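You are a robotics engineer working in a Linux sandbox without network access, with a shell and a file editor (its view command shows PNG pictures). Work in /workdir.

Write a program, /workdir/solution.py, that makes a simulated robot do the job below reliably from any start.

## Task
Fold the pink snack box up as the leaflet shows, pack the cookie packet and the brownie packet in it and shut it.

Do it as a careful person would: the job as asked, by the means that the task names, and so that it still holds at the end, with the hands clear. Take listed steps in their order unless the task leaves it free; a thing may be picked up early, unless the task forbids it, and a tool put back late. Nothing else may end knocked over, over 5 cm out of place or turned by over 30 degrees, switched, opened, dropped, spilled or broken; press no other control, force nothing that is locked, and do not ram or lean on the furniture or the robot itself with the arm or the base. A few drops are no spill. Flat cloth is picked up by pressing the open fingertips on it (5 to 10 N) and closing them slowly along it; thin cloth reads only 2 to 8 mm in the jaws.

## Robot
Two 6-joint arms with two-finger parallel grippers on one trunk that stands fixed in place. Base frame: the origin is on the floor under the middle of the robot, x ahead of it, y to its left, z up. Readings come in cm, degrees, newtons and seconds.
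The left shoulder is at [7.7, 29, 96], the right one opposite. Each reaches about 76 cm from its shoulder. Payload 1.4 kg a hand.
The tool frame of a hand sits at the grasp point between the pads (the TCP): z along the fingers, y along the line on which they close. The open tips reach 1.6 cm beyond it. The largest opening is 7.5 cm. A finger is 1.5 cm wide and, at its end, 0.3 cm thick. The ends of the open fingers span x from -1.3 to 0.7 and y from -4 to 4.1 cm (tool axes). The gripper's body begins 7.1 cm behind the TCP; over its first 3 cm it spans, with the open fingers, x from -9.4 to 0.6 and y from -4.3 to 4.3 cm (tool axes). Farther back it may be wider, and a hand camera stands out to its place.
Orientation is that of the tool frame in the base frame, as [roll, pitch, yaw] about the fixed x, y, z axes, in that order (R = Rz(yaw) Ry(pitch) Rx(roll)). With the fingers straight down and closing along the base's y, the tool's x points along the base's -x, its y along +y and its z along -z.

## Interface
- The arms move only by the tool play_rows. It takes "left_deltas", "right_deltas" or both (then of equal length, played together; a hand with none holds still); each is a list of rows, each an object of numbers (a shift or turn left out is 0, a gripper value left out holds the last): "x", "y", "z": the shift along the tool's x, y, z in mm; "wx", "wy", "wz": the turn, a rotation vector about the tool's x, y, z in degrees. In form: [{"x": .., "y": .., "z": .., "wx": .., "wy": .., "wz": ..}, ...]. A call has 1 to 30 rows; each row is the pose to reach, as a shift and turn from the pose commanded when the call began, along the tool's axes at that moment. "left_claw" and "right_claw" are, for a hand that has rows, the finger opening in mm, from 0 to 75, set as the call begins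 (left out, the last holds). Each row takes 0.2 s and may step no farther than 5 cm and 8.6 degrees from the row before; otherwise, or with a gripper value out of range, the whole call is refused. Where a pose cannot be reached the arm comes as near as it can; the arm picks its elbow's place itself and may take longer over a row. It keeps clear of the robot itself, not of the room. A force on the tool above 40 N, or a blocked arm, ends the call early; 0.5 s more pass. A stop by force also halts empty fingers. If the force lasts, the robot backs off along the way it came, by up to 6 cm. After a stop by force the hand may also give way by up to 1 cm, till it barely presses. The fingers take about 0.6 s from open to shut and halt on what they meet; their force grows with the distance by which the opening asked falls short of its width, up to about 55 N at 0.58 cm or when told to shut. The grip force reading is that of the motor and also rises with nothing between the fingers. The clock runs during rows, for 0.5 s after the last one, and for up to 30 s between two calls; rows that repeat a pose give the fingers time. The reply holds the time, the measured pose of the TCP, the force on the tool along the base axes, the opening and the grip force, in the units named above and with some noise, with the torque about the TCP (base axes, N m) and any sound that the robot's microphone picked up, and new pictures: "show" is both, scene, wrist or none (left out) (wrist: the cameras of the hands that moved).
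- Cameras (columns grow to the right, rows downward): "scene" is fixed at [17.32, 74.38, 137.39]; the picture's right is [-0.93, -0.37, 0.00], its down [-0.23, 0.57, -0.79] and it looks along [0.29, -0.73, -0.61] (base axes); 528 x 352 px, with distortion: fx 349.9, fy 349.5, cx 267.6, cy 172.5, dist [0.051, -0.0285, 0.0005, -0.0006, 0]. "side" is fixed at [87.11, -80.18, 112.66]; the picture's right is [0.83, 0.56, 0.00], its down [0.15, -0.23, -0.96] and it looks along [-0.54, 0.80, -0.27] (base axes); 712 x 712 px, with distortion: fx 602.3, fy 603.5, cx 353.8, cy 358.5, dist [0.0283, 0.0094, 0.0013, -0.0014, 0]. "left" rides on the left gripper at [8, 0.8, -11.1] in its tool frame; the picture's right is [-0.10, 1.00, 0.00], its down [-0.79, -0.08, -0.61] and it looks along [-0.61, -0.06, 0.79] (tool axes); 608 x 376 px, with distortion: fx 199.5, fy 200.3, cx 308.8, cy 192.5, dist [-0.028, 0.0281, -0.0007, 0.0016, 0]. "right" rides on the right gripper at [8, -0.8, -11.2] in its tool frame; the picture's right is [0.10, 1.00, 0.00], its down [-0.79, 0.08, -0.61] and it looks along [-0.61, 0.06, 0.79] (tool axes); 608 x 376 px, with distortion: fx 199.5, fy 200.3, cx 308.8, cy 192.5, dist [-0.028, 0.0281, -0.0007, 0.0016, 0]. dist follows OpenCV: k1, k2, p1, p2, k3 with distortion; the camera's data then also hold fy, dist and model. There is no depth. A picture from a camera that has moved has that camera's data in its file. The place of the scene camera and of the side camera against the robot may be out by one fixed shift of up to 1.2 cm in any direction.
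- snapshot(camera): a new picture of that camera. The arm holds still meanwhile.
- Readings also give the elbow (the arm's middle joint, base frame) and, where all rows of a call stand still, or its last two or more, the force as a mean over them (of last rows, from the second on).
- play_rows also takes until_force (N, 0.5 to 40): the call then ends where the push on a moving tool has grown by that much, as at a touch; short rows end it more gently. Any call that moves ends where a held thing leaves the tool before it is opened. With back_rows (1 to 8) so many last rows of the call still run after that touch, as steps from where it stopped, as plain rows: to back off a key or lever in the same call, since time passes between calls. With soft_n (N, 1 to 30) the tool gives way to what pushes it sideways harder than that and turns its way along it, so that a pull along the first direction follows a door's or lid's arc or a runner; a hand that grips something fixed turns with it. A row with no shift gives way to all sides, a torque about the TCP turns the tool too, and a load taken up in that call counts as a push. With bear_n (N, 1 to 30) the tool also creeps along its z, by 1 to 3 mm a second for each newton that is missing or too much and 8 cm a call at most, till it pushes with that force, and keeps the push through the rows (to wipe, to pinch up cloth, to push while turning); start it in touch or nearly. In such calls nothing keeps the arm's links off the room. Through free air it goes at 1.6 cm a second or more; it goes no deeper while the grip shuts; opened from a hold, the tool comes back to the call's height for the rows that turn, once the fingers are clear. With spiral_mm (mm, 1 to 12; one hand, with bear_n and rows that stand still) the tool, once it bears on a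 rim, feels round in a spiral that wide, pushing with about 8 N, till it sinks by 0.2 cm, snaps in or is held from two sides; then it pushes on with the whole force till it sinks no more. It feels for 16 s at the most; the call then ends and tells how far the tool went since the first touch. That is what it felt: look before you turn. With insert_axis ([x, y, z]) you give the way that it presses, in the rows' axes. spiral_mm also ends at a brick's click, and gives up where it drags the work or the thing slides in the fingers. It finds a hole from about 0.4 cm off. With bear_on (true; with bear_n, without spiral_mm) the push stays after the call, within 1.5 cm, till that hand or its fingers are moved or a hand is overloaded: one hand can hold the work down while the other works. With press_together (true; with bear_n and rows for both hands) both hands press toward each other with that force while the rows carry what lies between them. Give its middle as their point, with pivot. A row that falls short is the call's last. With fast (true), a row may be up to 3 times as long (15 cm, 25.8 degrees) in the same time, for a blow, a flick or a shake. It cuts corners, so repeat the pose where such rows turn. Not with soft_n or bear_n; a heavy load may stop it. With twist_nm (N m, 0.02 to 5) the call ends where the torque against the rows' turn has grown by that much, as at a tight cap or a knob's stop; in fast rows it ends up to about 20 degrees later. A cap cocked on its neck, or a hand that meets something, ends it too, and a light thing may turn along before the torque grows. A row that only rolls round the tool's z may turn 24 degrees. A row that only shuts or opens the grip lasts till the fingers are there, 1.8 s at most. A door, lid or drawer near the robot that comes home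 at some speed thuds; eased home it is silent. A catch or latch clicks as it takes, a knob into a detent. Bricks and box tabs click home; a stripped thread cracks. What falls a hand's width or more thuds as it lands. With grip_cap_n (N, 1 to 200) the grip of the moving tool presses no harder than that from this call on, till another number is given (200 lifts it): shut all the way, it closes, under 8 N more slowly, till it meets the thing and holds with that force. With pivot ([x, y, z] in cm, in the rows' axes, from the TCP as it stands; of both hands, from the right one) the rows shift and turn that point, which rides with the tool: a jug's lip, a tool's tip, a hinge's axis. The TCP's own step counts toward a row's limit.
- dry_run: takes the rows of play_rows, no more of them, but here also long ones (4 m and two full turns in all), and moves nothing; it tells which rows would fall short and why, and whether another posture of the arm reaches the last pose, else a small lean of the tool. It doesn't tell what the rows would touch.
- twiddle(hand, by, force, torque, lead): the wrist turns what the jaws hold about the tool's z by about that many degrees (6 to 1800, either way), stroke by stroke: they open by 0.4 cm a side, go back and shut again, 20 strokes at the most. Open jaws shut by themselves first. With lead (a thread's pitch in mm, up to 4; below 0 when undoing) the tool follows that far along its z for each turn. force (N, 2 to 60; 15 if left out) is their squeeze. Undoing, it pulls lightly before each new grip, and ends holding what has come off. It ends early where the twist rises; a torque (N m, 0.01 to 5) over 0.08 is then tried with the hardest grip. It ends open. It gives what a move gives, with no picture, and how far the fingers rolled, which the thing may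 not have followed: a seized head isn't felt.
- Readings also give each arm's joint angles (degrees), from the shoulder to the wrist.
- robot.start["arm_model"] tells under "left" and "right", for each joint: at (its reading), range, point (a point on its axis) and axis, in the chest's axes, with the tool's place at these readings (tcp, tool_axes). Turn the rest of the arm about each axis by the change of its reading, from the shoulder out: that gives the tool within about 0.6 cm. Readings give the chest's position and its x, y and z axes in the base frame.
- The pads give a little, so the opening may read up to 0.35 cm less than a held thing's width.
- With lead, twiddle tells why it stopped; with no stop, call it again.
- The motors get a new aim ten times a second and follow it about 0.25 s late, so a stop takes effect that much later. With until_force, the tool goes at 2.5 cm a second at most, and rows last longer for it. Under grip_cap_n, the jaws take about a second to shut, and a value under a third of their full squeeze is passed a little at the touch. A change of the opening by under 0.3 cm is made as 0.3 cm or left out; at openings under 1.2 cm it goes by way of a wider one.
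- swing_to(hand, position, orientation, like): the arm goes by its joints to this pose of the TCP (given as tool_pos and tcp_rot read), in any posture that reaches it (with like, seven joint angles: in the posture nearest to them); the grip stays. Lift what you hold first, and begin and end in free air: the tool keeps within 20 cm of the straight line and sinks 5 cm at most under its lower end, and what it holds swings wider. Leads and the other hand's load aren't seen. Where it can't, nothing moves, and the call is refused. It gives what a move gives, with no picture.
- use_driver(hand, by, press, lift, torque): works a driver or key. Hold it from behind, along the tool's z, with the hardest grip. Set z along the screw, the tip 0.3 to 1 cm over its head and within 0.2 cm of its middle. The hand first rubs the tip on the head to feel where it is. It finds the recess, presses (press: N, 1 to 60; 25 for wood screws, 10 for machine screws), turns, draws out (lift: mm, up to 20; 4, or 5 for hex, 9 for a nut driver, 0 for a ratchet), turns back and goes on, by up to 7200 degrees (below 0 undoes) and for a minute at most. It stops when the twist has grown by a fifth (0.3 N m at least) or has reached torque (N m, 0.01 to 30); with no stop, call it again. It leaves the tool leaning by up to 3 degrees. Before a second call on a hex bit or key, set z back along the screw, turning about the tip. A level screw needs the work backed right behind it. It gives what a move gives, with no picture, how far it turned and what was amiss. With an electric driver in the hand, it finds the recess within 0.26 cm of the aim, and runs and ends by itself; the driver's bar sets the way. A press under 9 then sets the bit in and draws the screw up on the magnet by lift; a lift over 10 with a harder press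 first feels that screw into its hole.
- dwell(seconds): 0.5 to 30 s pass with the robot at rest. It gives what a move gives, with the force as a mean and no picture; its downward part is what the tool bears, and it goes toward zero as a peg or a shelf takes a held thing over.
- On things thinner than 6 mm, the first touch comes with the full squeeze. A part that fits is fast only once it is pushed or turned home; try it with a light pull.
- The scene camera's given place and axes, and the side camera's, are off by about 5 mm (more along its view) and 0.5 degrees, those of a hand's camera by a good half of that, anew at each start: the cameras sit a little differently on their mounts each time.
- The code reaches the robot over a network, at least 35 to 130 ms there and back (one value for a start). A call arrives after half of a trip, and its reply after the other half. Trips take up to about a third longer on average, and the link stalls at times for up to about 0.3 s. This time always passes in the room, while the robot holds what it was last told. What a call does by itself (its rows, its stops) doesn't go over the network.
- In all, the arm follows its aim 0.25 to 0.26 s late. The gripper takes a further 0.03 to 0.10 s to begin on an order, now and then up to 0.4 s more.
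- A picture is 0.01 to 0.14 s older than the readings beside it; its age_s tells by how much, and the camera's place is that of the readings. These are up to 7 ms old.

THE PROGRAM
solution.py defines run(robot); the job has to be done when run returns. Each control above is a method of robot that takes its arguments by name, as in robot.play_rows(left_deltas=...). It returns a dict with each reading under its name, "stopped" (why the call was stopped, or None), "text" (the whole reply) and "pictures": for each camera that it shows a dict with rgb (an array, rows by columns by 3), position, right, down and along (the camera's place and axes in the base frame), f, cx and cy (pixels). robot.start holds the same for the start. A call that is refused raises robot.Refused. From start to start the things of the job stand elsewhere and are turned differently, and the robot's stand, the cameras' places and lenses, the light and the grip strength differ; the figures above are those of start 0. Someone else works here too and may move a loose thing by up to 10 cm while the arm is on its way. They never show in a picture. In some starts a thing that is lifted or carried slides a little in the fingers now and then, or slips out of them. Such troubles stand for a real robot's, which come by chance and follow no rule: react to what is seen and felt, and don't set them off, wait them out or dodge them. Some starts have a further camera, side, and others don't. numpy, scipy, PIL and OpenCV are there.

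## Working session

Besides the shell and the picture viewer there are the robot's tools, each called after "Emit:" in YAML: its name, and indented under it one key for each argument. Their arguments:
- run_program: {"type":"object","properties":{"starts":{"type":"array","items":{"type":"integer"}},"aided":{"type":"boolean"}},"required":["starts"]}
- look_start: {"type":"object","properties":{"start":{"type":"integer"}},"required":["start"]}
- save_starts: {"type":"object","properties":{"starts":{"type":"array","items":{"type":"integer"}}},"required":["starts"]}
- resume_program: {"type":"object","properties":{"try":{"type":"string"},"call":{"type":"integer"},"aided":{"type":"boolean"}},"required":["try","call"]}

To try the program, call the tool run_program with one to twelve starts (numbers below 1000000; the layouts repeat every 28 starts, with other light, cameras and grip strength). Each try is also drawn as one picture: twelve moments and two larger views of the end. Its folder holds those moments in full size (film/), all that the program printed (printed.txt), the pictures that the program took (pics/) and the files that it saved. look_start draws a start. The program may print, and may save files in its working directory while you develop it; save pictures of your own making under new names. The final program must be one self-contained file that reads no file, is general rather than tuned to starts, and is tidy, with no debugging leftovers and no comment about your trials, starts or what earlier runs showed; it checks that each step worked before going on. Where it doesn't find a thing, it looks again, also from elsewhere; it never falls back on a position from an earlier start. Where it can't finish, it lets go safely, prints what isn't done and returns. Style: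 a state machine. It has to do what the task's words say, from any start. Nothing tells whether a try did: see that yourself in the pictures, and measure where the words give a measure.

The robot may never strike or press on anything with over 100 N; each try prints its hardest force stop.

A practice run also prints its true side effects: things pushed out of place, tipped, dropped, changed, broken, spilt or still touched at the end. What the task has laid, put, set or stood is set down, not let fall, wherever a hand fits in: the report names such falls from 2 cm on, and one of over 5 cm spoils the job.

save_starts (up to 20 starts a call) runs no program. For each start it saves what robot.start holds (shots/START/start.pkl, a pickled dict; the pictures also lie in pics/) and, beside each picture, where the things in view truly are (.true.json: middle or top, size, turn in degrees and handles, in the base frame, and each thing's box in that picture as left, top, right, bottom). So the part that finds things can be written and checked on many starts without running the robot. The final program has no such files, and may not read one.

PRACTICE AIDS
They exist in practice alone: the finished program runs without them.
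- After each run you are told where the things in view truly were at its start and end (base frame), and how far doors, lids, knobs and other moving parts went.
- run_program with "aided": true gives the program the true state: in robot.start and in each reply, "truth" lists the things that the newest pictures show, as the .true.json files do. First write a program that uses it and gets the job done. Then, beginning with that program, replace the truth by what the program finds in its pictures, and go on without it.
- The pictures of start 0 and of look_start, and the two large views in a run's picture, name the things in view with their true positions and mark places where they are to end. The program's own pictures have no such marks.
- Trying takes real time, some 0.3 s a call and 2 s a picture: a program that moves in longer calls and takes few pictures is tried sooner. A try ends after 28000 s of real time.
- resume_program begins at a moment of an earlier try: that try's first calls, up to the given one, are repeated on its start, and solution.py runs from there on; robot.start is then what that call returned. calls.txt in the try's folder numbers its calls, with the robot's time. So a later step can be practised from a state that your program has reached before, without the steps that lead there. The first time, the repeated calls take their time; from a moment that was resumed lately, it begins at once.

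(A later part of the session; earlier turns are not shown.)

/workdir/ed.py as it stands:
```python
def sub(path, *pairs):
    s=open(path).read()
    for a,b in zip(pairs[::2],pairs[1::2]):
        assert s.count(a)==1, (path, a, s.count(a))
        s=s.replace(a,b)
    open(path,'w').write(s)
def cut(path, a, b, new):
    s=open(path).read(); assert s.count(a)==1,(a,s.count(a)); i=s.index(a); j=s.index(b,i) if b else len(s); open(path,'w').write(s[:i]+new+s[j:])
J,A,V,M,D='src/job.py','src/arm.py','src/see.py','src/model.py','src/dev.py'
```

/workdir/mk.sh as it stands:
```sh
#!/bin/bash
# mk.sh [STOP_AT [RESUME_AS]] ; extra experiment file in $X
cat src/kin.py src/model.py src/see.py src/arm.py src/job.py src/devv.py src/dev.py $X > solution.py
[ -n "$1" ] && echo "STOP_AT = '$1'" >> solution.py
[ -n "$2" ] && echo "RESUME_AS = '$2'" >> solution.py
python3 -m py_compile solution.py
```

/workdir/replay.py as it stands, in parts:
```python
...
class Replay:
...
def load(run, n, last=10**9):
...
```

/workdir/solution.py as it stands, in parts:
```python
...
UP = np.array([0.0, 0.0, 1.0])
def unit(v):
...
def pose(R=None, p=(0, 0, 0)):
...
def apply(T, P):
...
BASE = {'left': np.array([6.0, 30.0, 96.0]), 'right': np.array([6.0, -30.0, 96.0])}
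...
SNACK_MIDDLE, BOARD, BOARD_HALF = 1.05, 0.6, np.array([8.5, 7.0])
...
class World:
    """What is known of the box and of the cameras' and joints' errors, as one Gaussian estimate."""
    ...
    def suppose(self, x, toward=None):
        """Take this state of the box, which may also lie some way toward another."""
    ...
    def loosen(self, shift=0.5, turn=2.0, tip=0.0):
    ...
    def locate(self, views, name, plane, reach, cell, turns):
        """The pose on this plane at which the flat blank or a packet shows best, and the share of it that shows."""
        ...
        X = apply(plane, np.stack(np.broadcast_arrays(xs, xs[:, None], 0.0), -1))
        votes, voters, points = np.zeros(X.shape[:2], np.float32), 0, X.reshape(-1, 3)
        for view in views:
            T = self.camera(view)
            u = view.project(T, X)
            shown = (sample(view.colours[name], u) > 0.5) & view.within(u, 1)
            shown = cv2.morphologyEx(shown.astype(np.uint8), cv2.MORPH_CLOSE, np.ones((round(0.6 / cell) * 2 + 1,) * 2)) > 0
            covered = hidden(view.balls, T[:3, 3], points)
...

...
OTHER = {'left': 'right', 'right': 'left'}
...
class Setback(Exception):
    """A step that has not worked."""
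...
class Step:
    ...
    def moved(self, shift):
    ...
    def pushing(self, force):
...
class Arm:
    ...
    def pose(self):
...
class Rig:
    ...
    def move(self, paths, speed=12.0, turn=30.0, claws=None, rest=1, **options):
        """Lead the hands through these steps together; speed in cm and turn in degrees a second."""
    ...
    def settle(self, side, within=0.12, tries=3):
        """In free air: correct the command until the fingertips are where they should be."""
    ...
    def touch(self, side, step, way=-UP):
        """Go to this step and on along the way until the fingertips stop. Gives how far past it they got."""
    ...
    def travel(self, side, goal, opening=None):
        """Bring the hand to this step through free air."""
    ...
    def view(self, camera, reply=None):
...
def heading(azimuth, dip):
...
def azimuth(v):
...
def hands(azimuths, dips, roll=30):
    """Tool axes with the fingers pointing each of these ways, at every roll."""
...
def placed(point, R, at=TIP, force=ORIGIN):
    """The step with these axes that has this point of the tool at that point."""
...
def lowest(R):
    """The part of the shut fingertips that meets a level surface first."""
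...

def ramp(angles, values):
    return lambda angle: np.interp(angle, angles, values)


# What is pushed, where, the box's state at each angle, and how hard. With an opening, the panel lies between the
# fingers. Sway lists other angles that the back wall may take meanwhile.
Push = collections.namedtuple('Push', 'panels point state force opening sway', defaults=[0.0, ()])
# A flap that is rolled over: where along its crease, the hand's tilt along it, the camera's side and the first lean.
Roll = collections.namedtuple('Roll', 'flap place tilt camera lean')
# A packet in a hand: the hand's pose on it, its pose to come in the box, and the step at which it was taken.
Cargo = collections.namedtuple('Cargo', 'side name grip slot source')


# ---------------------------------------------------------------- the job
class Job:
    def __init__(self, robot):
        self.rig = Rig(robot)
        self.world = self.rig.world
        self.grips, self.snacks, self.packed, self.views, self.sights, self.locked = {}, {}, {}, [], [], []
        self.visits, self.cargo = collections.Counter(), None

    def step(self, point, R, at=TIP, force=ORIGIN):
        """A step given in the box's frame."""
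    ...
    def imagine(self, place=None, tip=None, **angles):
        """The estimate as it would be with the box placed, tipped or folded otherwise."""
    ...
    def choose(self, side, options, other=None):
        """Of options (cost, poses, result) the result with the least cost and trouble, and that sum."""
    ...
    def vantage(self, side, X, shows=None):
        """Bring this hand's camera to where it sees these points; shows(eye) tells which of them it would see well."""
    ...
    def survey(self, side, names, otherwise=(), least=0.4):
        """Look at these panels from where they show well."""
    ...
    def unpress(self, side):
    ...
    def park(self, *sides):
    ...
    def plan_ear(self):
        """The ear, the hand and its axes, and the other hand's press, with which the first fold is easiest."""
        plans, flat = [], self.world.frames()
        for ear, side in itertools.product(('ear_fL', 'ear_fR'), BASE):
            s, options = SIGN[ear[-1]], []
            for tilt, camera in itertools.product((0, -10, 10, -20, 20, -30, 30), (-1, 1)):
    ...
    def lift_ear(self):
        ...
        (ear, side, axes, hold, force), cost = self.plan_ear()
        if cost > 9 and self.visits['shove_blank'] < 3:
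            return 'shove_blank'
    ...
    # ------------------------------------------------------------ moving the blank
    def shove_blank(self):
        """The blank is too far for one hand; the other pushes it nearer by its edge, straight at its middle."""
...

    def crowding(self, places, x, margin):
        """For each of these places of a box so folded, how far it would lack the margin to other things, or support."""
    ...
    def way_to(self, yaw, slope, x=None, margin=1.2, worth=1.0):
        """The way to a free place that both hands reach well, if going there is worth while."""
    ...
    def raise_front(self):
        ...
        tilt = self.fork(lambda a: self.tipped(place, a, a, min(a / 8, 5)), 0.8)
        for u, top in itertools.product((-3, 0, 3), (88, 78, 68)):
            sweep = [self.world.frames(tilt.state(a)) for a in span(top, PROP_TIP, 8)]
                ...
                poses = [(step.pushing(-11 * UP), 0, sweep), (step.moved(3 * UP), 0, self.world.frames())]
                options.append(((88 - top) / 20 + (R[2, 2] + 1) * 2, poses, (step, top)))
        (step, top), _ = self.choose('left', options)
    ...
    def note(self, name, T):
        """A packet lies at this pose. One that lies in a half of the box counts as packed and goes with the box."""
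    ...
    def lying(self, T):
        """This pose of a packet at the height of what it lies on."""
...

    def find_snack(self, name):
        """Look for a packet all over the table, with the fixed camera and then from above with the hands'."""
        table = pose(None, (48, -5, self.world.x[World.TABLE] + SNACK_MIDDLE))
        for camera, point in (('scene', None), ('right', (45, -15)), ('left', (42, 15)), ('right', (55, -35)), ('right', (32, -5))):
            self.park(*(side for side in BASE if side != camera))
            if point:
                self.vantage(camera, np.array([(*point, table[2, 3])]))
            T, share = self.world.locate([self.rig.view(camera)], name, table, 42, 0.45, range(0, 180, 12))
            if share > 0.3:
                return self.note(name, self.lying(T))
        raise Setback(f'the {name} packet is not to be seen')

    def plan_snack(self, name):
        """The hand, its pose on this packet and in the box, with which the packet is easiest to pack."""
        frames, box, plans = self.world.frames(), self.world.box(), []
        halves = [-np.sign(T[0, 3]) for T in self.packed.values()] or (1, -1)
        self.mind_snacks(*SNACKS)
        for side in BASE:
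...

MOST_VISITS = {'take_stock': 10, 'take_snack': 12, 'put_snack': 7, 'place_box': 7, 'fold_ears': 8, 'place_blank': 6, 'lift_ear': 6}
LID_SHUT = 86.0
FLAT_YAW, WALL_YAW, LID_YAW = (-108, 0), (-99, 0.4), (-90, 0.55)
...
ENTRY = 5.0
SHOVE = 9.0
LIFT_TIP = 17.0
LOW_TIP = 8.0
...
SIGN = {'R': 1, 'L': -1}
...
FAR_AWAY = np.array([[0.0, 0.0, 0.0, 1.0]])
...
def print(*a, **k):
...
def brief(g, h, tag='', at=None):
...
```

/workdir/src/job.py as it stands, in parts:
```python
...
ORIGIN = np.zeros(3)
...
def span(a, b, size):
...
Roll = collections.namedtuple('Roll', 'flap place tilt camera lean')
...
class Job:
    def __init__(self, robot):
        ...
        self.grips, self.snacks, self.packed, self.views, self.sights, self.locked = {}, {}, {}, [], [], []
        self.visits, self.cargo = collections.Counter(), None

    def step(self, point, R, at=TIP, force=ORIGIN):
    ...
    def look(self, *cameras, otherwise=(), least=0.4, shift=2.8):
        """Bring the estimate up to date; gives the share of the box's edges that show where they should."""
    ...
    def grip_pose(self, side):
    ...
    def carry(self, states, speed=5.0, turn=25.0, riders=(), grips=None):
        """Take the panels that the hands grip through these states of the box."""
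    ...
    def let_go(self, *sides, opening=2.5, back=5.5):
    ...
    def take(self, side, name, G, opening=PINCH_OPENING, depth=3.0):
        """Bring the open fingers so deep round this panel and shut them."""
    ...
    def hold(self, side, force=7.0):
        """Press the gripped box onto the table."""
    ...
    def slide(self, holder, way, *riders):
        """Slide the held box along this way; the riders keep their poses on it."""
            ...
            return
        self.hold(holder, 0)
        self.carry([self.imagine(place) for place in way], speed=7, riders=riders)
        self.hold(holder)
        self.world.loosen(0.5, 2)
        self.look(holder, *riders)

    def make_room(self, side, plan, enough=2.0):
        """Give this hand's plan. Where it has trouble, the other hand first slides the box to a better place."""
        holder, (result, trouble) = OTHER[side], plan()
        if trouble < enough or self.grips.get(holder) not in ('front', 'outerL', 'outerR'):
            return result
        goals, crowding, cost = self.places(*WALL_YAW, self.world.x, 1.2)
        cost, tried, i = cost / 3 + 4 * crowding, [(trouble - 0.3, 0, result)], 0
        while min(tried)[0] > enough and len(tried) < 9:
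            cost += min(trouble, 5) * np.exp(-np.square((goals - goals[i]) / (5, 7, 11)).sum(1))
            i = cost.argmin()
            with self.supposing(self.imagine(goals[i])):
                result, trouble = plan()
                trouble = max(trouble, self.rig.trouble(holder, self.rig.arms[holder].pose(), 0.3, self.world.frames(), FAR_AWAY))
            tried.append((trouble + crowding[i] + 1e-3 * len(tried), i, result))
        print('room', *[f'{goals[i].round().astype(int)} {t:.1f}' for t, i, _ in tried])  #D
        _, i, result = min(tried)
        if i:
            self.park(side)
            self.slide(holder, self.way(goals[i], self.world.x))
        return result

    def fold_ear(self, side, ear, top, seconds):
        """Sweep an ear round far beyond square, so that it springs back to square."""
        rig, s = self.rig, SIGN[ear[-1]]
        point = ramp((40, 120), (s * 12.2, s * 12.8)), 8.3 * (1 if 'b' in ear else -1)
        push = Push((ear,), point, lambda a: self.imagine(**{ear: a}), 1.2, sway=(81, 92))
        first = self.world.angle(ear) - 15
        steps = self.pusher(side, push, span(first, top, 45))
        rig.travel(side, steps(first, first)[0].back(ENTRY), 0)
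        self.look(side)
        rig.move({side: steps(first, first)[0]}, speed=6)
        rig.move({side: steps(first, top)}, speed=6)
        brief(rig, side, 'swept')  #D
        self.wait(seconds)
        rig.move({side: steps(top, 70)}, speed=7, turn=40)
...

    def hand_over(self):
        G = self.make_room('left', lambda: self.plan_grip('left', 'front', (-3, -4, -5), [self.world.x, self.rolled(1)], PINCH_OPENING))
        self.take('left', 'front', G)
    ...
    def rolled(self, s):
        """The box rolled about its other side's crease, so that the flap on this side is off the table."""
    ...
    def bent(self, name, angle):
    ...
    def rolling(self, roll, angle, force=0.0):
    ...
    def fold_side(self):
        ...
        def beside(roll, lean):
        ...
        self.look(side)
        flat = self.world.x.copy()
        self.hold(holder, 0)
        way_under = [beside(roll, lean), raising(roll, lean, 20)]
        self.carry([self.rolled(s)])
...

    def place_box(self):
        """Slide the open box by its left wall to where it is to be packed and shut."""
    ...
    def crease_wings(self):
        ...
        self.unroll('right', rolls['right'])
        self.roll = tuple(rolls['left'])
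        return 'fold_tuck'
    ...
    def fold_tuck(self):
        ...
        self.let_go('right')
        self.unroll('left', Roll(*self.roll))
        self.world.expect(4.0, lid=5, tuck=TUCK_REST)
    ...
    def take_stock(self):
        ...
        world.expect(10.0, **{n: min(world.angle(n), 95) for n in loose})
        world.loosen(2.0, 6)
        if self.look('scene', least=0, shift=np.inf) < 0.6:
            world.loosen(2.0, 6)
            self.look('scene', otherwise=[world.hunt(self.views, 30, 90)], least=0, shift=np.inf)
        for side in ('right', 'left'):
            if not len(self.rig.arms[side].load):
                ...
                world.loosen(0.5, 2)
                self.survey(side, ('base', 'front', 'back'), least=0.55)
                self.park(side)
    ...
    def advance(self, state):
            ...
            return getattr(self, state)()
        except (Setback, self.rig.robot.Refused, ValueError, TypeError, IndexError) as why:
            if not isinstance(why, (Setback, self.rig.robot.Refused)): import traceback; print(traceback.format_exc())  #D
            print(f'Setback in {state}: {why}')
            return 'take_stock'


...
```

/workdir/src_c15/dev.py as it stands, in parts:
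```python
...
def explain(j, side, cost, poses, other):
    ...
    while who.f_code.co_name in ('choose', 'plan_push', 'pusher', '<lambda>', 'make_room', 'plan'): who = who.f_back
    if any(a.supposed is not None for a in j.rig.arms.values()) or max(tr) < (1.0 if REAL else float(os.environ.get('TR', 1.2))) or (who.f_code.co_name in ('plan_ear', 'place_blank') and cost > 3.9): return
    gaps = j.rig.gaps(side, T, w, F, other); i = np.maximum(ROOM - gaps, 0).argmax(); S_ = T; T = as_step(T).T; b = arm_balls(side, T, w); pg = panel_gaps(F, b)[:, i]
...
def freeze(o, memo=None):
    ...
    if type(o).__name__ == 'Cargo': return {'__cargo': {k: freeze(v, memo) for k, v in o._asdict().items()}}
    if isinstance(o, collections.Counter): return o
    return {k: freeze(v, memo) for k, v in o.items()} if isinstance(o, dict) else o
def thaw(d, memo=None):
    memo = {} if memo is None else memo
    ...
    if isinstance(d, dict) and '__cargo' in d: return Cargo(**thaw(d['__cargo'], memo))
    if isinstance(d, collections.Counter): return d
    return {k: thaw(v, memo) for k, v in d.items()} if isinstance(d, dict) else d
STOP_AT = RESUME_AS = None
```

```bash
cd /workdir; sed -n 1,75p src/model.py; sed -n '/^class Table/,$p' src/see.py
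```

```text
# ---------------------------------------------------------------- the box
# Box frame: x along the long walls, y toward the lid, z up from the table; cm.
CARD = 0.26
HALF_X, HALF_Y, WALL = 8.83, 6.15, 5.33


def _mirror(points):
    return [(-x, y) for x, y in points[::-1]]


def _panels():
    """name: (parent, point on the crease, axis of the fold, outline on the flat blank)."""
    arc = [(math.cos(a), -11.48 + math.sin(a)) for a in np.radians([180, 135, 90, 45, 0])]
    tuck = [(7.33, 23.45), (7.33, 26.2), (6.8, 27.4), (5.6, 27.95)]
    P = {'base': (None, (0, 0), (1, 0), [(-8.83, -6.15), (8.83, -6.15), (8.83, 6.15), (-8.83, 6.15)]),
         'front': ('base', (0, -6.15), (-1, 0),
                   [(-8.5, -11.48)] + arc + [(8.5, -11.48), (8.5, -6.15), (-8.5, -6.15)]),
         'back': ('base', (0, 6.15), (1, 0), [(-8.5, 6.15), (8.5, 6.15), (8.5, 11.48), (-8.5, 11.48)]),
         'lid': ('back', (0, 11.48), (1, 0), [(-7.69, 11.48), (7.69, 11.48), (7.69, 23.45), (-7.69, 23.45)]),
         'tuck': ('lid', (0, 23.45), (1, 0), tuck + _mirror(tuck))}
    ear = [(8.5, 6.5), (13.8, 6.5), (14.2, 6.9), (14.2, 9.7), (11.7, 11.08), (8.5, 11.3)]
    inner = [(14.81, -5.95), (19.9, -5.68), (19.9, -4.4), (20.17, -4.2), (20.17, -2.3), (19.9, -2.1)]
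    wing = [(7.69, 11.7), (8.5, 11.8), (9.2, 12.2), (10.2, 13.27), (11.25, 14.85), (12.12, 16.75),
            (12.12, 21.25), (7.69, 22.8)]
    for s, sign in (('R', 1), ('L', -1)):
        for name, parent, x, outline in (
                ('ear_f', 'front', 8.5, [(a, -b) for a, b in ear[::-1]]),
                ('ear_b', 'back', 8.5, ear),
                ('outer', 'base', 8.83, [(8.83, -6.28), (14.14, -6.28), (14.14, 6.28), (8.83, 6.28)]),
                ('top', 'outer' + s, 14.14, [(14.14, -5.98), (14.81, -5.98), (14.81, 5.98), (14.14, 5.98)]),
                ('inner', 'top' + s, 14.81, inner + [(a, -b) for a, b in inner[::-1]]),
                ('wing', 'lid', 7.69, wing)):
            P[name + s] = (parent, (sign * x, 0), (0, -sign), outline if sign > 0 else _mirror(outline))
    return P


PANELS = _panels()
NAMES = list(PANELS)
HINGES = NAMES[1:]
PARENT = [-1] + [NAMES.index(PANELS[n][0]) for n in HINGES]
PIVOT = np.array([[*PANELS[n][1], CARD / 2] for n in NAMES])
AXIS = np.array([[*PANELS[n][2], 0.0] for n in NAMES])
OUTLINE = [np.array(PANELS[n][3], float) for n in NAMES]
CARRIES = np.eye(len(NAMES), dtype=bool)
for _k in range(1, len(NAMES)):
    CARRIES[:, _k] |= CARRIES[:, PARENT[_k]]


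def panel_frames(B, angles):
    """For each panel, the map from the flat blank to where the panel is."""
    frames = [B]
    for k in range(1, len(NAMES)):
        R = rot(AXIS[k], angles[k - 1])
        frames.append(frames[PARENT[k]] @ pose(R, PIVOT[k] - R @ PIVOT[k]))
    return np.array(frames)


def fold_state(**angles):
    return np.array([float(angles.get(n, angles.get(n[:-1], 0.0))) for n in HINGES])


def inside(outline, P):
    a, b = outline, np.roll(outline, -1, 0)
    x, y = P[:, :1], P[:, 1:2]
    crosses = (a[:, 1] > y) != (b[:, 1] > y)
    at = a[:, 0] + (y - a[:, 1]) * (b[:, 0] - a[:, 0]) / (b[:, 1] - a[:, 1] + 1e-12)
    return (crosses & (x < at)).sum(1) % 2 == 1


def _edge_points(spacing=0.45):
    """Points on the panels' rims: panel, place, outward normal, and the panel joined there (-1: cut edge)."""
    rows = []
    slots = [np.array([(x - 0.22, y - 1.2), (x - 0.22, y + 1.2), (x + 0.22, y + 1.2), (x + 0.22, y - 1.2)])
class Table:
    """A map of the table top: its front edge, and how far each square centimetre is from what stands on it."""
    CELLS = np.stack(np.meshgrid(np.arange(10.0, 100), np.arange(-70.0, 70), indexing='ij'), -1)
    TALL, OVERHANG = 24.0, 3.5

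    def __init__(self, world, views, board):
        X = np.insert(self.CELLS, 2, world.x[World.TABLE], -1)
        x, y = X[..., 0], X[..., 1]
        card = panel_gaps(world.frames(), np.insert(X.reshape(-1, 3), 3, 0, 1)).min(0).reshape(x.shape)
        around = (card > 2.5) & (card < 6) & (x > world.box()[0, 3] - 4)
        votes = np.array([self.cloth(view, world.camera(view), X, around) for view in views]) * (card > 1.5)
        cloth = votes.sum(0) / np.maximum(np.abs(votes).sum(0), 1)
        steps = np.convolve(cloth[:, np.abs(y[0] - 15) < 35].sum(1), np.r_[np.ones(5), -np.ones(5)], 'same')
        self.edge = x[steps[:35].argmax(), 0]
        tidy = lambda mask, how: cv2.morphologyEx(mask.astype(np.uint8), how, np.ones((5, 5))) > 0
        bare = tidy(tidy((votes > 0).any(0) & (cloth > -0.45) | (card < 1.5), cv2.MORPH_CLOSE), cv2.MORPH_OPEN)
        labels = cv2.connectedComponents(bare.astype(np.uint8))[1]
        bare = labels == labels.flat[card.argmin()]
        tall = tidy(~bare & (y > np.percentile(y[bare], 2)), cv2.MORPH_OPEN) & (x > self.edge + 25)
        beside = np.abs(apply(inv(board), X)[..., :2]) - BOARD_HALF
        self.to_board = (np.linalg.norm(np.maximum(beside, 0), axis=-1) + np.minimum(beside.max(-1), 0)).astype(np.float32)
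        self.to_tall = self.distances(tall & (self.to_board > 5))
        self.bare, self.steps, self.votes = bare, steps, votes  #D

    @staticmethod
    def cloth(view, T, X, around):
        """1 where this view shows the colour and the pattern of the table cloth, -1 where something else."""
        size, u = X.shape[1::-1], view.project(T, cv2.resize(X, None, fx=3, fy=3))
        coarse = lambda image: cv2.blur(cv2.resize(image, size, interpolation=cv2.INTER_AREA), (3, 3))
        rgb = sample(view.rgb, u).astype(np.float32)
        light = np.log(rgb.sum(-1) + 24)
        pattern = np.abs(cv2.GaussianBlur(light, (0, 0), 0.7) - cv2.GaussianBlur(light, (0, 0), 2.2))
        u = u[1::3, 1::3]
        seen = view.within(u) & ~hidden(view.balls, T[:3, 3], X.reshape(-1, 3)).reshape(around.shape)
        sharp = np.minimum(*(np.linalg.norm(np.gradient(u, axis=i), axis=-1) for i in (0, 1))) > 2
        around = around & seen
        if around.sum() < 100:
            return 0 * seen
        colour = np.log(coarse(rgb) + 8)
        colour -= np.median(colour[around], axis=0)
        light = colour.mean(-1)
        hue = np.linalg.norm(colour - light[..., None], axis=-1)
        alike = (hue < np.clip(3.5 * np.median(hue[around]), 0.09, 0.17)) & (np.abs(light + 0.05) < 0.45)
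        patterned = coarse((pattern > 0.4 * np.median(coarse(pattern)[around])).astype(np.float32)) > 0.4
        return seen * np.where(alike & patterned, 1, -1 * sharp)

    @staticmethod
    def distances(mask):
        outside, within = (cv2.distanceTransform(m.astype(np.uint8), cv2.DIST_L2, 0) for m in (~mask, mask))
        return np.minimum(np.where(mask, 0.5 - within, outside - 0.5), 99).astype(np.float32)

    def at(self, distances, P):
        return sample(distances, np.reshape(P[..., 1::-1] - self.CELLS[0, 0, ::-1], (-1, P.shape[-2], 2))).reshape(P.shape[:-1])

    def gaps(self, balls, top):
        """The gaps between these balls and the tall things, which may overhang, for a table top at this height."""
        height = balls[:, 2] - top
        beside = self.at(self.to_tall, balls) - np.clip(height + balls[:, 3] - 4, 0, self.OVERHANG)
        return np.hypot(np.maximum(beside, 0), np.maximum(height - self.TALL, 0)) - balls[:, 3]
```

```bash
cd /workdir; cp -r src src_c16a; cat > e1.py <<'E'
from ed import *
# packets: close the gaps that the print leaves
sub(V, "np.ones((round(0.6 / cell) * 2 + 1,) * 2)) > 0", "np.ones((round(gap / cell) * 2 + 1,) * 2)) > 0",
 "        votes, voters, points = np.zeros(X.shape[:2], np.float32), 0, X.reshape(-1, 3)\n",
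 "        votes, voters, points = np.zeros(X.shape[:2], np.float32), 0, X.reshape(-1, 3)\n        gap = 0.6 if name == 'box' else 1.2\n")
cut(J, "    def find_snack(self, name):", "    def plan_snack(self, name):", '''    def find_snack(self, name):
        """Look for a packet all over the table, with the fixed camera and then from above with the hands'."""
        table = pose(None, (48, -5, self.world.x[World.TABLE] + BOARD / 2 + SNACK_MIDDLE))
        looks = [('scene', None), ('right', (45, -15)), ('left', (42, 15)), ('right', (55, -35)), ('right', (32, -5))]
        for n, (camera, point) in enumerate(looks):
            self.park(*(side for side in BASE if side != camera))
            if point:
                X = np.array([(*point, table[2, 3])])
                self.vantage(camera, X, lambda eye: unit(eye - X[0])[2] ** 2)
            T, share = self.world.locate([self.rig.view(camera)], name, table, 42, 0.45, range(0, 180, 12))
            if share > 0.3:
                return self.note(name, self.lying(T))
            if share > 0.12 and len(looks) < 8 and np.linalg.norm(T[:2, 3] - (42, -5)) < 28:
                looks.insert(n + 1, ('left' if T[1, 3] > 10 else 'right', tuple(T[:2, 3])))
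        raise Setback(f'the {name} packet is not to be seen')

''')
# the press for the front wall stays on the table
sub(J, "for u, top in itertools.product((-3, 0, 3), (88, 78, 68)):", "for u, top in itertools.product((-5.5, -3, 0, 3), (88, 78, 68)):",
 "                options.append(((88 - top) / 20 + (R[2, 2] + 1) * 2, poses, (step, top)))",
 "                brink = max(rig.table.edge + 4.5 - apply(step.T, step.at)[0], 0)\n                options.append(((88 - top) / 20 + (R[2, 2] + 1) * 2 + (u < -3) / 2 + brink ** 2, poses, (step, top)))")
# shoving
sub(J, "        for ear, side in itertools.product(('ear_fL', 'ear_fR'), BASE):\n            s, options = SIGN[ear[-1]], []",
 "        for ear, side in itertools.product(('ear_fL',) if self.visits['shove_blank'] else ('ear_fL', 'ear_fR'), BASE):\n            s, options = SIGN[ear[-1]], []",
 "if cost > 9 and self.visits['shove_blank'] < 3:", "if cost > 9 and self.visits['shove_blank'] < MOST_VISITS['shove_blank']:")
cut(J, "    def shove_blank(self):", "    def crowding(self, places, x, margin):", '''    def plan_shoves(self):
        """The shoves that best begin a short series that brings the blank to its working place, and what that costs."""
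        x, table = self.world.x, self.rig.table
        goal, places, spent, best = self.way_to(*FLAT_YAW, worth=-99)[-1], x[None, World.PLACE], np.zeros(1), np.full(len(SHOVES), np.inf)
        for depth in range(4):
            paths, fingers = shoved(places)
            reach = np.min([np.abs(np.abs(fingers - complex(*base[:2])) - 43).max(-1) for base in BASE.values()], 0)
            at = np.stack([fingers.real, fingers.imag], -1)
            cramp = np.maximum.reduce([reach - 15, table.edge + 3 - at[..., 0].min(-1), 7 - table.at(table.to_tall, at).min(-1),
                                       2.5 - table.at(table.to_board, at).min(-1), 0 * reach])
            crowding = self.crowding(paths.reshape(-1, 3), x, 2.0).reshape(paths.shape[:-1])[..., 1:].mean(-1)
            spent, places = (spent[:, None] + 1 + cramp ** 2 + 3 * crowding).ravel(), paths[:, :, -1].reshape(-1, 3)
            first = np.repeat(first, len(SHOVES)) if depth else np.arange(len(SHOVES))
            total = spent + np.linalg.norm((places - goal) / (3, 3, 6), axis=1)
            np.minimum.at(best, first, total)
            kept = np.lexsort((total, *np.round(places / (2, 2, 5)).T))
            kept = kept[np.r_[True, np.diff(np.round(places[kept] / (2, 2, 5)), axis=0).any(1)]]
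            kept = kept[np.argsort(total[kept])[:60]]
            places, spent, first = places[kept], spent[kept], first[kept]
        return [(i, best[i]) for i in np.argsort(best)[:8]]

    def shove_blank(self):
        """No hand can get at an ear where the blank lies; a fingertip on its edge pushes it on and round."""
        rig, plans, (paths, fingers) = self.rig, [], shoved(self.world.x[None, World.PLACE])
        for (i, cost), side in itertools.product(self.plan_shoves(), BASE):
            path, options = paths[0, i], []
            ways = [heading(place[2] + SHOVES[i][1], 0) for place in path]
            points = [np.array([p.real, p.imag, self.world.x[World.TABLE]]) for p in fingers[0, i]]
            frames, toward = [self.frames(place=place) for place in path], azimuth(points[2] - BASE[side])
            for R in hands((toward - 40, toward, toward + 40), (85, 72, 60), 30):
                steps = [placed(point - 0.5 * way, R, lowest(R), 1.5 * way - 3 * UP) for point, way in zip(points, ways)]
                steps.insert(0, placed(points[0] - 1.8 * ways[0], R, lowest(R)))
                poses = [(step.moved(-0.8 * way), 0, F) for step, way, F in zip(steps[1:], ways, frames)][::2]
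                options.append((cost + 3 * (1 + R[2, 2]) + max(-3 * R[:, 2] @ ways[2], 0), poses, (side, steps, path, i)))
            plans.append(self.choose(side, options, FAR_AWAY))
        side, steps, path, i = min(plans, key=operator.itemgetter(1))[0]
        print('shove', side, SHOVES[i], steps[0].T[:3, 2:].T, path[0], path[-1], min(p[1] for p in plans))  #D
        self.park(OTHER[side])
        rig.travel(side, steps[0].moved(1.5 * UP), 0)
        rig.settle(side, 0.3)
        low = rig.touch(side, steps[0])
        rig.move({side: [step.moved(-low * UP) for step in (steps[0].pushing(-3 * UP), *steps[1:])]}, speed=4)
        brief(rig, side, 'shoved')  #D
        self.unpress(side)
        others = [self.imagine(place) for place in path[:-1:2]]
        self.world.suppose(self.imagine(path[-1]), others[-1])
        self.world.loosen(1.5, 8)
        self.survey(side, ('base', 'front', 'back'), others, 0.55)
        return 'shove_blank' if self.visits['shove_blank'] < 5 and self.plan_ear()[1] > 3.5 else 'lift_ear'

''')
sub(J, '''def ramp(angles, values):
    return lambda angle: np.interp(angle, angles, values)
''', '''def ramp(angles, values):
    return lambda angle: np.interp(angle, angles, values)


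# Shoves of the flat blank: a point on a straight edge, the azimuth of the push on the blank, and its length.
SHOVES = [(complex(s * u, v), 90 + s * (inward - 90) + slant, length) for s in (1, -1) for slant in (-20, 0, 20) for length in (5, 10, 15)
          for u, v, inward in ((2.5, -11.5, 90), (6.5, -11.5, 90), (19.9, 0, 180), (12.1, 19, 180), (3, 28, -90), (18, 5.8, -90), (18, -5.8, 90))]


def shoved(places):
    """For each of these places and each shove, the places that the sliding blank takes, and the fingertip's as x + iy."""
    point, way, length = (np.array(column)[:, None] for column in zip(*SHOVES))
    lever, force = point - BLANK_MIDDLE, np.exp(1j * np.radians(way))
    rate = (lever.conj() * force).imag / BLANK_RADIUS ** 2 + 1e-6
    turn = rate * length / np.abs(force + 1j * rate * lever) * np.linspace(0, 1, 5)
    shift = (BLANK_MIDDLE + 1j * force / rate) * (1 - np.exp(1j * turn))
    before = np.exp(1j * np.radians(places[:, 2, None, None]))
    middle = (places[:, :2] @ (1, 1j))[:, None, None] + before * shift
    return np.stack([middle.real, middle.imag, places[:, 2, None, None] + np.degrees(turn)], -1), middle + before * np.exp(1j * turn) * point
''', "SHOVE = 9.0\n", "BLANK_MIDDLE, BLANK_RADIUS = 5j, 13.0\n",
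 "MOST_VISITS = {'take_stock': 10,", "MOST_VISITS = {'shove_blank': 7, 'take_stock': 10,")
E
python3 e1.py && ./mk.sh && cat > t43.py <<'E'
from replay import *
import solution as S, time
j,st,r=load('039_start89',19)
class Stop(Exception): pass
j.park=lambda *a:None
for n in ('travel','settle','move'): setattr(j.rig,n,lambda *a,**k:True)
j.rig.touch=lambda *a:0.0; j.unpress=lambda *a:0; j.survey=lambda *a:0
st='shove_blank'
while st=='shove_blank':
    j.visits[st]+=1; t=time.time(); st=j.shove_blank(); print(round(time.time()-t,1),'s', j.crowding(j.world.x[None,World.PLACE],j.world.x,2))
E
python3 t43.py
```

```text
way [ 54.  31. 159.] -> [ 43.  22. 248.] 380.1 11.2Traceback (most recent call last):
  File "/workdir/t43.py", line 10, in <module>
    j.visits[st]+=1; t=time.time(); st=j.shove_blank(); print(round(time.time()-t,1),'s', j.crowding(j.world.x[None,World.PLACE],j.world.x,2))
                                       ~~~~~~~~~~~~~^^
  File "/workdir/solution.py", line 1666, in shove_blank
    for (i, cost), side in itertools.product(self.plan_shoves(), BASE):
                                             ~~~~~~~~~~~~~~~~^^
  File "/workdir/solution.py", line 1652, in plan_shoves
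    crowding = self.crowding(paths.reshape(-1, 3), x, 2.0).reshape(paths.shape[:-1])[..., 1:].mean(-1)
               ~~~~~~~~~~~~~^^^^^^^^^^^^^^^^^^^^^^^^^^^^^^
  File "/workdir/solution.py", line 1701, in crowding
    return np.maximum.reduce([margin - table.at(table.to_board, P[:, low]).min(1), 1 - table.at(table.to_tall, P).min(1),
                                       ~~~~~~~~^^^^^^^^^^^^^^^^^^^^^^^^^^^
  File "/workdir/solution.py", line 809, in at
    return sample(distances, np.reshape(P[..., 1::-1] - self.CELLS[0, 0, ::-1], (-1, P.shape[-2], 2))).reshape(P.shape[:-1])
           ~~~~~~^^^^^^^^^^^^^^^^^^^^^^^^^^^^^^^^^^^^^^^^^^^^^^^^^^^^^^^^^^^^^^^^^^^^^^^^^^^^^^^^^^^^^
  File "/workdir/solution.py", line 407, in sample
    return cv2.remap(image, u[..., 0], u[..., 1], cv2.INTER_LINEAR, borderMode=cv2.BORDER_REPLICATE)
           ~~~~~~~~~^^^^^^^^^^^^^^^^^^^^^^^^^^^^^^^^^^^^^^^^^^^^^^^^^^^^^^^^^^^^^^^^^^^^^^^^^^^^^^^^
cv2.error: OpenCV(4.12.0) /io/opencv/modules/imgproc/src/imgwarp.cpp:1713: error: (-215:Assertion failed) dst.cols < SHRT_MAX && dst.rows < SHRT_MAX && src.cols < SHRT_MAX && src.rows < SHRT_MAX in function 'remap'
```

```bash
cd /workdir; python3 - <<'E'
from ed import *
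sub(J, "crowding = self.crowding(paths.reshape(-1, 3), x, 2.0).reshape(paths.shape[:-1])[..., 1:].mean(-1)", "crowding = sum(self.crowding(paths[:, :, n].reshape(-1, 3), x, 2.0) for n in (2, 4)).reshape(reach.shape) / 2", "kept[np.argsort(total[kept])[:60]]", "kept[np.argsort(total[kept])[:50]]")
E
./mk.sh; python3 t43.py
```

```text
way [ 54.  31. 159.] -> [ 43.  22. 248.] 380.1 11.2
 plan shove_blank r cost 14.2 worst 0/3 3.1 strain 3.1 ball 24 gap -0.0 table [ 39  79  31  40  91 -91]
 plan shove_blank r cost 13.5 worst 0/3 2.2 strain 2.2 ball 24 gap -0.0 table [ 39  78  33  39  92 -93]
shove left ((-3+28j), 290, 10) [[ 0.09  0.02 -1.  ]
 [46.84  2.48 77.68]] [ 53.97  31.42 158.79] [ 55.95  38.31 145.97] 8.906947896975927
plan_ear ('ear_fL', 'left') 2232.7 [ 0.11 -0.5  -0.86] holder [ 1.99 -0.89  0.8 ] [ 0.38  0.55 -0.74]
4.6 s [0.]
way [ 56.  38. 146.] -> [ 43.  22. 248.] 471.1 11.7
 plan shove_blank r cost 4765.1 worst 0/3 4755.4 strain 4749.5 ball 81 gap -0.4 shelf [ 57  90  14  47  92 177]
 plan shove_blank r cost 3371.7 worst 0/3 3361.2 strain 3339.0 ball 81 gap -2.6 shelf [ 65  90  14  47  91 178]
 plan shove_blank r cost 4761.3 worst 0/3 4750.5 strain 4744.3 ball 81 gap -0.4 shelf [ 57  90  14  47  91 178]
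 plan shove_blank r cost 3413.4 worst 0/3 3402.5 strain 3380.0 ball 81 gap -2.6 shelf [ 65  90  14  47  91 178]
 plan shove_blank r cost 4761.0 worst 0/3 4749.9 strain 4736.6 ball 71 gap -1.7 other [ 55  90  14  47  92 177]
 plan shove_blank r cost 3375.8 worst 0/3 3363.9 strain 3341.8 ball 81 gap -2.6 shelf [ 64  90  14  47  92 177]
 plan shove_blank r cost 4790.8 worst 0/3 4777.9 strain 4771.3 ball 81 gap -0.5 shelf [ 58  90  14  47  91 179]
 plan shove_blank r cost 3411.5 worst 0/3 3398.6 strain 3376.0 ball 81 gap -2.6 shelf [ 65  90  14  47  91 179]
shove left ((6.5-11.5j), 70, 15) [[ 0.3  -0.09 -0.95]
 [58.43 51.98 77.78]] [ 55.95  38.31 145.97] [ 48.94  33.52 175.29] 8.40941441103478
plan_ear ('ear_fL', 'left') 1483.09 [ 0.11 -0.5  -0.86] holder [ 5.57 -0.97  0.78] [ 0.34  0.58 -0.74]
5.7 s [0.]
way [ 49.  34. 175.] -> [ 43.  22. 248.] 295.6 10.8
 plan shove_blank r cost 1679.9 worst 0/3 1671.5 strain 1651.3 ball 81 gap -2.4 shelf [ 64  90  14  47  90 179]
 plan shove_blank r cost 9.2 worst 2/3 1.7 strain 1.7 ball 24 gap -0.0 table [ 42  77  34  39  88 -87]
shove left ((-3+28j), 270, 5) [[ 0.08  0.02 -1.  ]
 [49.72  3.77 77.69]] [ 48.94  33.52 175.29] [ 48.74  37.96 179.79] 5.779355139443997
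plan_ear ('ear_fL', 'left') 1728.95 [ 0.11 -0.5  -0.86] holder [ 5.22 -0.82  0.8 ] [ 0.32  0.59 -0.74]
5.4 s [0.]
way [ 49.  38. 180.] -> [ 43.  22. 248.] 285.8 10.9
 plan shove_blank r cost 2339.2 worst 0/3 2333.1 strain 2310.5 ball 81 gap -2.6 shelf [ 65  90  14  47  91 179]
 plan shove_blank r cost 2340.2 worst 0/3 2333.6 strain 2311.0 ball 81 gap -2.6 shelf [ 65  90  14  47  91 179]
 plan shove_blank r cost 3362.8 worst 0/3 3354.9 strain 3342.0 ball 81 gap -1.5 shelf [ 60  90  14  47  90 180]
 plan shove_blank r cost 2750.8 worst 0/3 2742.8 strain 2723.5 ball 81 gap -2.3 shelf [ 63  90  14  47  90 179]
 plan shove_blank r cost 3944.0 worst 0/3 3935.3 strain 3927.5 ball 81 gap -0.7 shelf [  58   90   14   47   90 -179]
 plan shove_blank r cost 2342.0 worst 0/3 2332.7 strain 2310.0 ball 81 gap -2.6 shelf [ 65  90  14  47  90 179]
 plan shove_blank r cost 2720.8 worst 0/3 2711.2 strain 2691.5 ball 81 gap -2.3 shelf [  64   90   14   47   90 -179]
shove left ((6.5-11.5j), 70, 10) [[ 0.08 -0.02 -1.  ]
 [43.14 51.11 77.68]] [ 48.74  37.96 179.79] [ 46.18  32.88 199.34] 4.259402605222932
plan_ear ('ear_fL', 'left') 944.11 [ 0.12  0.   -0.99] holder [ 5.3  -0.95  0.78] [ 0.33  0.58 -0.74]
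5.1 s [0.]
way [ 46.  33. 199.] -> [ 43.  22. 248.] 203.4 10.3
 plan shove_blank r cost 8.5 worst 1/3 4.2 strain 1.0 ball 60 gap -0.3 other [ 33  72  46  31  92 116]
 plan shove_blank r cost 67.4 worst 2/3 62.7 strain 62.7 ball 0 gap 0.5 table [ 41  89  14  47  90 151]
 plan shove_blank r cost 8.5 worst 1/3 3.8 strain 1.0 ball 60 gap -0.1 other [ 34  63  65  22  92 116]
 plan shove_blank r cost 635.8 worst 0/3 629.3 strain 606.7 ball 81 gap -2.6 shelf [  68   90   14   47   90 -180]
 plan shove_blank r cost 22.5 worst 2/3 17.2 strain 17.2 ball 0 gap 0.5 table [  39   88   14   48   88 -117]
shove left ((12.1+19j), 160, 5) [[ 0.03 -0.08 -1.  ]
 [39.35 10.74 77.68]] [ 46.18  32.88 199.34] [ 47.11  32.64 209.62] 3.259402605222932
4.5 s [0.]
```

```bash
cd /workdir; python3 - <<'E'
from ed import *
sub(J, "self.visits['shove_blank'] < 5 and", "self.visits['shove_blank'] < 10 and", "{'shove_blank': 7,", "{'shove_blank': 12,")
sub(D, "in ('plan_ear', 'place_blank') and", "in ('plan_ear', 'place_blank', 'shove_blank') and")
E
./mk.sh; python3 t43.py | grep -v "^way" | cut -c1-130 | tail -14
```

```text
plan_ear ('ear_fL', 'left') 1728.95 [ 0.11 -0.5  -0.86] holder [ 5.22 -0.82  0.8 ] [ 0.32  0.59 -0.74]
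5.2 s [0.]
shove left ((6.5-11.5j), 70, 10) [[ 0.08 -0.02 -1.  ]
 [43.14 51.11 77.68]] [ 48.74  37.96 179.79] [ 46.18  32.88 199.34] 4.259402605222932
plan_ear ('ear_fL', 'left') 944.11 [ 0.12  0.   -0.99] holder [ 5.3  -0.95  0.78] [ 0.33  0.58 -0.74]
4.9 s [0.]
shove left ((12.1+19j), 160, 5) [[ 0.03 -0.08 -1.  ]
 [39.35 10.74 77.68]] [ 46.18  32.88 199.34] [ 47.11  32.64 209.62] 3.259402605222932
plan_ear ('ear_fL', 'left') 459.94 [ 0.12  0.17 -0.98] holder [ 5.33 -0.45  0.46] [ 0.34  0.57 -0.74]
4.9 s [0.]
shove left ((6.5-11.5j), 70, 10) [[ 0.07 -0.04 -1.  ]
 [35.69 41.08 77.68]] [ 47.11  32.64 209.62] [ 47.42  26.96 229.17] 2.259402605222932
plan_ear ('ear_fL', 'left') 1.33 [ 0.12  0.   -0.99] holder [ 5.24 -3.79  0.42] [ 0.28  0.45 -0.85]
4.6 s [0.]
```

```bash
cd /workdir; cat > e2.py <<'E'
from ed import *
sub(J, '''    def hand_over(self):
''', '''    def feel_front(self, side):
        """Take the front wall's angle from the tilt of the fingers that hold it."""
        _, y, z = self.level().T @ self.rig.arms[side].pose()[:3, 1]
        self.world.expect(1.0, front=math.degrees(math.acos(z * np.sign(y))) - 1)
        return self.world.angle('front')

    def straighten(self, side, angle=90.0):
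        """Turn the held front wall upright. Where it leans out, its ears stand in the side walls' way."""
        for _ in range(2):
            if abs(self.feel_front(side) - angle) > 1.5:
                self.carry([self.imagine(front=angle + 0.5)])
                self.hold(side)
        self.feel_front(side)

    def hand_over(self):
        self.feel_front('right')
''')
cut(J, "        flat = self.world.x.copy()\n        self.hold(holder, 0)\n        way_under", "    def place_box(self):", '''        self.hold(holder, 0)
        flat, grips = self.world.x.copy(), {holder: self.grip_pose(holder)}
        deep = lambda a, loaded: raising(roll, lean, a, loaded).moved(self.level() @ (-s * np.interp(a, (20, 60), (0.7, 0)), 0, 0))
        way_under = [beside(roll, lean), deep(20, False)]
        self.carry([self.rolled(s)], grips=grips)
        rig.move({side: way_under}, speed=5)
        brief(rig, side, 'under')  #D
        self.carry([flat], grips=grips)
        self.hold(holder, 8)
        rig.move({side: [deep(a, True) for a in span(20, 88, 7)]}, speed=6)
        brief(rig, side, 'outer')  #D
        if side == 'right':
            self.straighten(holder)
        missed = self.imagine()
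        self.world.expect(4.0, **{outer: 83})
        self.world.expect(3.0, **{'top' + S: 5, inner: 5})
        self.world.loosen(0.4, 1.2)
        self.look(holder, side, otherwise=[missed])
        if self.world.angle(outer) < 60:
            return 'fold_side'
        if side == 'right':
            self.slide(holder, self.way(goal, self.world.x), side)
            self.straighten(holder)
        rig.clicks = 0
        self.roll_over({side: roll}, WALL_KEYS, 3.3, 0.7)
        self.world.suppose(self.bent(inner, 180))
        self.grips[side], self.roll = outer, tuple(roll)
        return 'lock_side'

    def lock_side(self):
        """Squeeze the inner wall home and draw it down, so that its tabs click into their slots."""
        rig, (holder, side) = self.rig, self.grips
        home, S = rig.arms[side].goal.pushing(ORIGIN), side[0].upper()

        def squeeze(path, force, opening=0):
            rig.insist({side: path}, claws={side: opening}, speed=2, rest=3, grip_cap_n=force)
            brief(rig, side, f'lock {force}')  #D
        for attempt, (grip, pull) in enumerate(((6, 11), (10, 16), (4, 9), (8, 14), (14, 22))):
            if attempt:
                squeeze(home.moved(-0.9 * UP), 25)
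                squeeze(home, 25, 1.8)
                if side == 'right':
                    self.straighten(holder, (93, 88, 95, 91)[attempt - 1])
            if rig.clicks < 2:
                squeeze(home, 200 if rig.arms[side].opening > 1.1 else 25)
            if rig.arms[side].opening < 0.5:
                self.let_go(side, back=7)
                raise Setback('a side wall has slipped from the fingers')
            if rig.clicks < 2:
                squeeze([home.pushing(-3 * UP), home.moved(-0.7 * UP).pushing(-pull * UP)], grip)
            if rig.clicks >= 2:
                break
        else:
            print('The tabs of a side wall do not click home')
            for step, opening in (self.rolling(Roll(*self.roll), angle) for angle in (140, 100, 50)):
                squeeze(step, 200, opening)
            self.let_go(side, opening=WIDE_OPENING)
            return 'give_up'
        squeeze(home.moved(-0.7 * UP), 30)
        squeeze(home.moved(-0.5 * UP), 200, 2.6)
        self.locked.append(S)
        self.world.expect(0.2, **{n + S: angle for n, angle in LOCKED.items()})
        self.world.expect(2.0 if side == 'right' else 0.2, front=88.5, back=88.5)
        self.world.loosen(0.4, 1.5)
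        squeeze(home, 200)
        self.hold(holder, 0)
        self.let_go(holder, back=7)
        self.hold(side)
        return 'fold_side' if side == 'right' else 'place_box'

''')
sub(J, '''        world.loosen(2.0, 6)
        if self.look('scene', least=0, shift=np.inf) < 0.6:
''', '''        world.loosen(2.0, 6)
        fallen = lambda: [self.imagine(**{'outer' + S: angle, 'top' + S: 0, 'inner' + S: 0}) for S in 'LR' for angle in (0, 42)
                          if S not in self.locked and world.angle('outer' + S) > 55]
        if self.look('scene', otherwise=fallen(), least=0, shift=np.inf) < 0.6:
''', "self.survey(side, ('base', 'front', 'back'), least=0.55)", "self.survey(side, ('base', 'front', 'back'), fallen(), 0.55)",
'''        except (Setback, self.rig.robot.Refused, ValueError, TypeError, IndexError) as why:
''', '''        except Exception as why:
''', '''            print(f'Setback in {state}: {why}')
''', '''            print(f'Setback in {state}: {why}')
            self.visits[state] += 2 * (state == 'take_stock')
''', "'take_stock': 10,", "'take_stock': 12, 'fold_side': 6,")
E
python3 e2.py; ./mk.sh; grep -n "def recognise" -A48 src/see.py; grep -n "def expect" -B1 -A34 src/see.py
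```

```text
348:    def recognise(self, views, otherwise):
349-        """The best fit that starts from the estimate or one of these other states; if it is poor, from farther off."""
350-        x, P = self.x, self.P
351-
352-        def attempt(state, loose=False, lost=False):
353-            self.x, self.P = x.copy(), P.copy()
354-            self.suppose(state)
355-            if lost:
356-                self.x = self.hunt(views)
357-            if loose:
358-                self.loosen(1.5, 5)
359-                self.expect(8.0, **{n: self.angle(n) for n in HINGES if self.doubt(n) > 0.3})
360-            return self.search(views)
361-        score = operator.itemgetter('score')
362-        fit = max((attempt(state) for state in (x, *otherwise)), key=score)
363-        for enough, states, lost in ((0.7, [fit['x']], False), (0.62, (x, *otherwise), True)):
364-            if fit['share'] < enough:
365-                again = max((attempt(state, True, lost) for state in states), key=score)
366-                fit = again if again['score'] > fit['score'] + 8 else fit
367-        self.x, self.P = x, P
368-        return fit
369-
370-    def accept(self, fit, views):
371-        self.x, self.P = fit['x'], fit['P']
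372-        for view, nudge in zip(views, fit['nudges']):
373-            view.nudge = nudge
374-
375-    def locate(self, views, name, plane, reach, cell, turns):
376-        """The pose on this plane at which the flat blank or a packet shows best, and the share of it that shows."""
377-        xs = cell * np.arange(-round(reach / cell), round(reach / cell) + 1)
378-        X = apply(plane, np.stack(np.broadcast_arrays(xs, xs[:, None], 0.0), -1))
379-        votes, voters, points = np.zeros(X.shape[:2], np.float32), 0, X.reshape(-1, 3)
380-        gap = 0.6 if name == 'box' else 1.2
381-        for view in views:
382-            T = self.camera(view)
383-            u = view.project(T, X)
384-            shown = (sample(view.colours[name], u) > 0.5) & view.within(u, 1)
385-            shown = cv2.morphologyEx(shown.astype(np.uint8), cv2.MORPH_CLOSE, np.ones((round(gap / cell) * 2 + 1,) * 2)) > 0
386-            covered = hidden(view.balls, T[:3, 3], points)
387-            if name != 'box':
388-                covered |= first_hit(self.frames(), T[:3, 3], points)[1] < 0.99
389-            seen = view.within(u, 1) & ~covered.reshape(shown.shape)
390-            votes += np.where(shown, 1, -0.5 * seen)
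391-            voters = voters + (shown | seen)
392-        share, place, turn = match((votes / np.maximum(voters, 1)).astype(np.float32),
393-                                   OUTLINE if name == 'box' else [SNACK_OUTLINE], cell, turns)
394-        return plane @ pose(rot(UP, turn), (*place, 0)), share
395-
396-    def hunt(self, views, reach=12, turn=44):
171-
172:    def expect(self, spread=10.0, **angles):
173-        for name, value in angles.items():
174-            self.forget(self.index(name), value, spread)
175-
176-    def suppose(self, x, toward=None):
177-        """Take this state of the box, which may also lie some way toward another."""
178-        self.x[self.PLACE.start:] = x[self.PLACE.start:]
179-        if toward is not None:
180-            self.P = self.P + np.outer(toward - x, toward - x)
181-
182-    def level(self):
183-        """The box stands flat on the table."""
184-        for i in range(self.TIP.start, self.TIP.stop):
185-            self.forget(i, 0, 0.01)
186-
187-    def loosen(self, shift=0.5, turn=2.0, tip=0.0):
188-        i = np.arange(self.PLACE.start, self.TIP.stop)
189-        self.P[i, i] += np.square([shift, shift, turn, tip, tip, tip / 6])
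190-
191-    def camera(self, view, x=None, nudge=None):
192-        x = self.x if x is None else x
193-        T = view.given
194-        if view.name in BASE:
195-            T = forward(view.name, view.joints + x[self.OFFSET[view.name]])[0] @ self.lens[view.name]
196-        return shifted(shifted(T, x[self.MOUNT[view.name]]), view.nudge if nudge is None else nudge)
197-
198-    def rim(self, view, T, frames, angles):
199-        """The rim points that this view should show."""
200-        eye, F = T[:3, 3], frames[RIM_PANEL]
201-        X = np.einsum('nij,nj->ni', F[:, :3, :3], RIM_POINT) + F[:, :3, 3]
202-        N, Z = np.einsum('nij,nj->ni', F[:, :3, :3], RIM_NORMAL), F[:, :3, 2]
203-        along, depth = np.cross(Z, N), np.linalg.norm(X - eye, axis=1, keepdims=True)
204-        sight = (X - eye) / depth
205-        facing = (Z * sight).sum(1)
206-        out = np.cross(along, sight) * np.sign(facing)[:, None]
```

```bash
cd /workdir; python3 - <<'E'
from ed import *
sub(J, "self.grips[side], self.roll = outer, tuple(roll)", "self.grips[side], self.roll = outer, roll", "self.rolling(Roll(*self.roll), angle)", "self.rolling(self.roll, angle)", "self.roll = tuple(rolls['left'])", "self.roll = rolls['left']", "self.unroll('left', Roll(*self.roll))", "self.unroll('left', self.roll)", "collections.Counter(), None\n", "collections.Counter(), None, None\n", "self.visits, self.cargo = ", "self.visits, self.cargo, self.roll = ")
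sub(D, "    if isinstance(o, collections.Counter): return o\n", "    if isinstance(o, collections.Counter): return o\n    if type(o).__name__ == 'Roll': return {'__roll': tuple(o)}\n", "    if isinstance(d, collections.Counter): return d\n", "    if isinstance(d, collections.Counter): return d\n    if isinstance(d, dict) and '__roll' in d: return Roll(*d['__roll'])\n")
E
./mk.sh; sed -i 's/0.5 if k.get(.grip_cap_n.)==20 else 0.2/0.8 if k.get("grip_cap_n") in (20,25,6) else 0.2/' fake.py
cat > t44.py <<'E'
from replay import *
j,st,r=load('039_start104',17); log=list(r.log.values())
e=r.log[22]; j.world.x=e['x'].copy(); j.rig.take([q for q in log if q['n']<=22 and 'time' in q][-1]); j.rig.robot=Replay(log,21); v=j.rig.view('right')
print(j.world.locate([v],'brownie',pose(None,(48,-5,j.world.x[36]+0.3+SNACK_MIDDLE)),42,0.45,range(0,180,12)))
E
(python3 fake.py 1 > fk/1.txt 2>&1 &) ; python3 t44.py; python3 fake.py 26 > fk/26.txt 2>&1; sleep 20; for f in 1 26; do grep -vE "^way|^route" fk/$f.txt | cut -c1-100 | grep -E "Setback|Trace|Error|raise_front|fold_side|lock_side|time|Not done"; done
```

```text
(array([[-0.31, -0.95,  0.  , 39.45],
       [ 0.95, -0.31,  0.  , -4.55],
       [ 0.  ,  0.  ,  1.  , 77.64],
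       [ 0.  ,  0.  ,  0.  ,  1.  ]]), 0.4962739646434784)
== 57 t103 c16 -> raise_front 
== 156 t320 c84 -> fold_side 
 plan fold_side r cost 12.5 worst 7/8 11.8 strain 0.0 ball 71 gap -1.6 shelf [ 44  17 142 -18  87  6
== 185 t360 c87 -> lock_side 
== 194 t374 c87 -> fold_side 
== 211 t399 c89 -> lock_side 
== 55 t94 c13 -> raise_front 
== 156 t313 c61 -> fold_side 
== 180 t345 c63 -> lock_side 
== 189 t359 c63 -> fold_side 
== 206 t383 c64 -> lock_side 
time 666 calls 352
```

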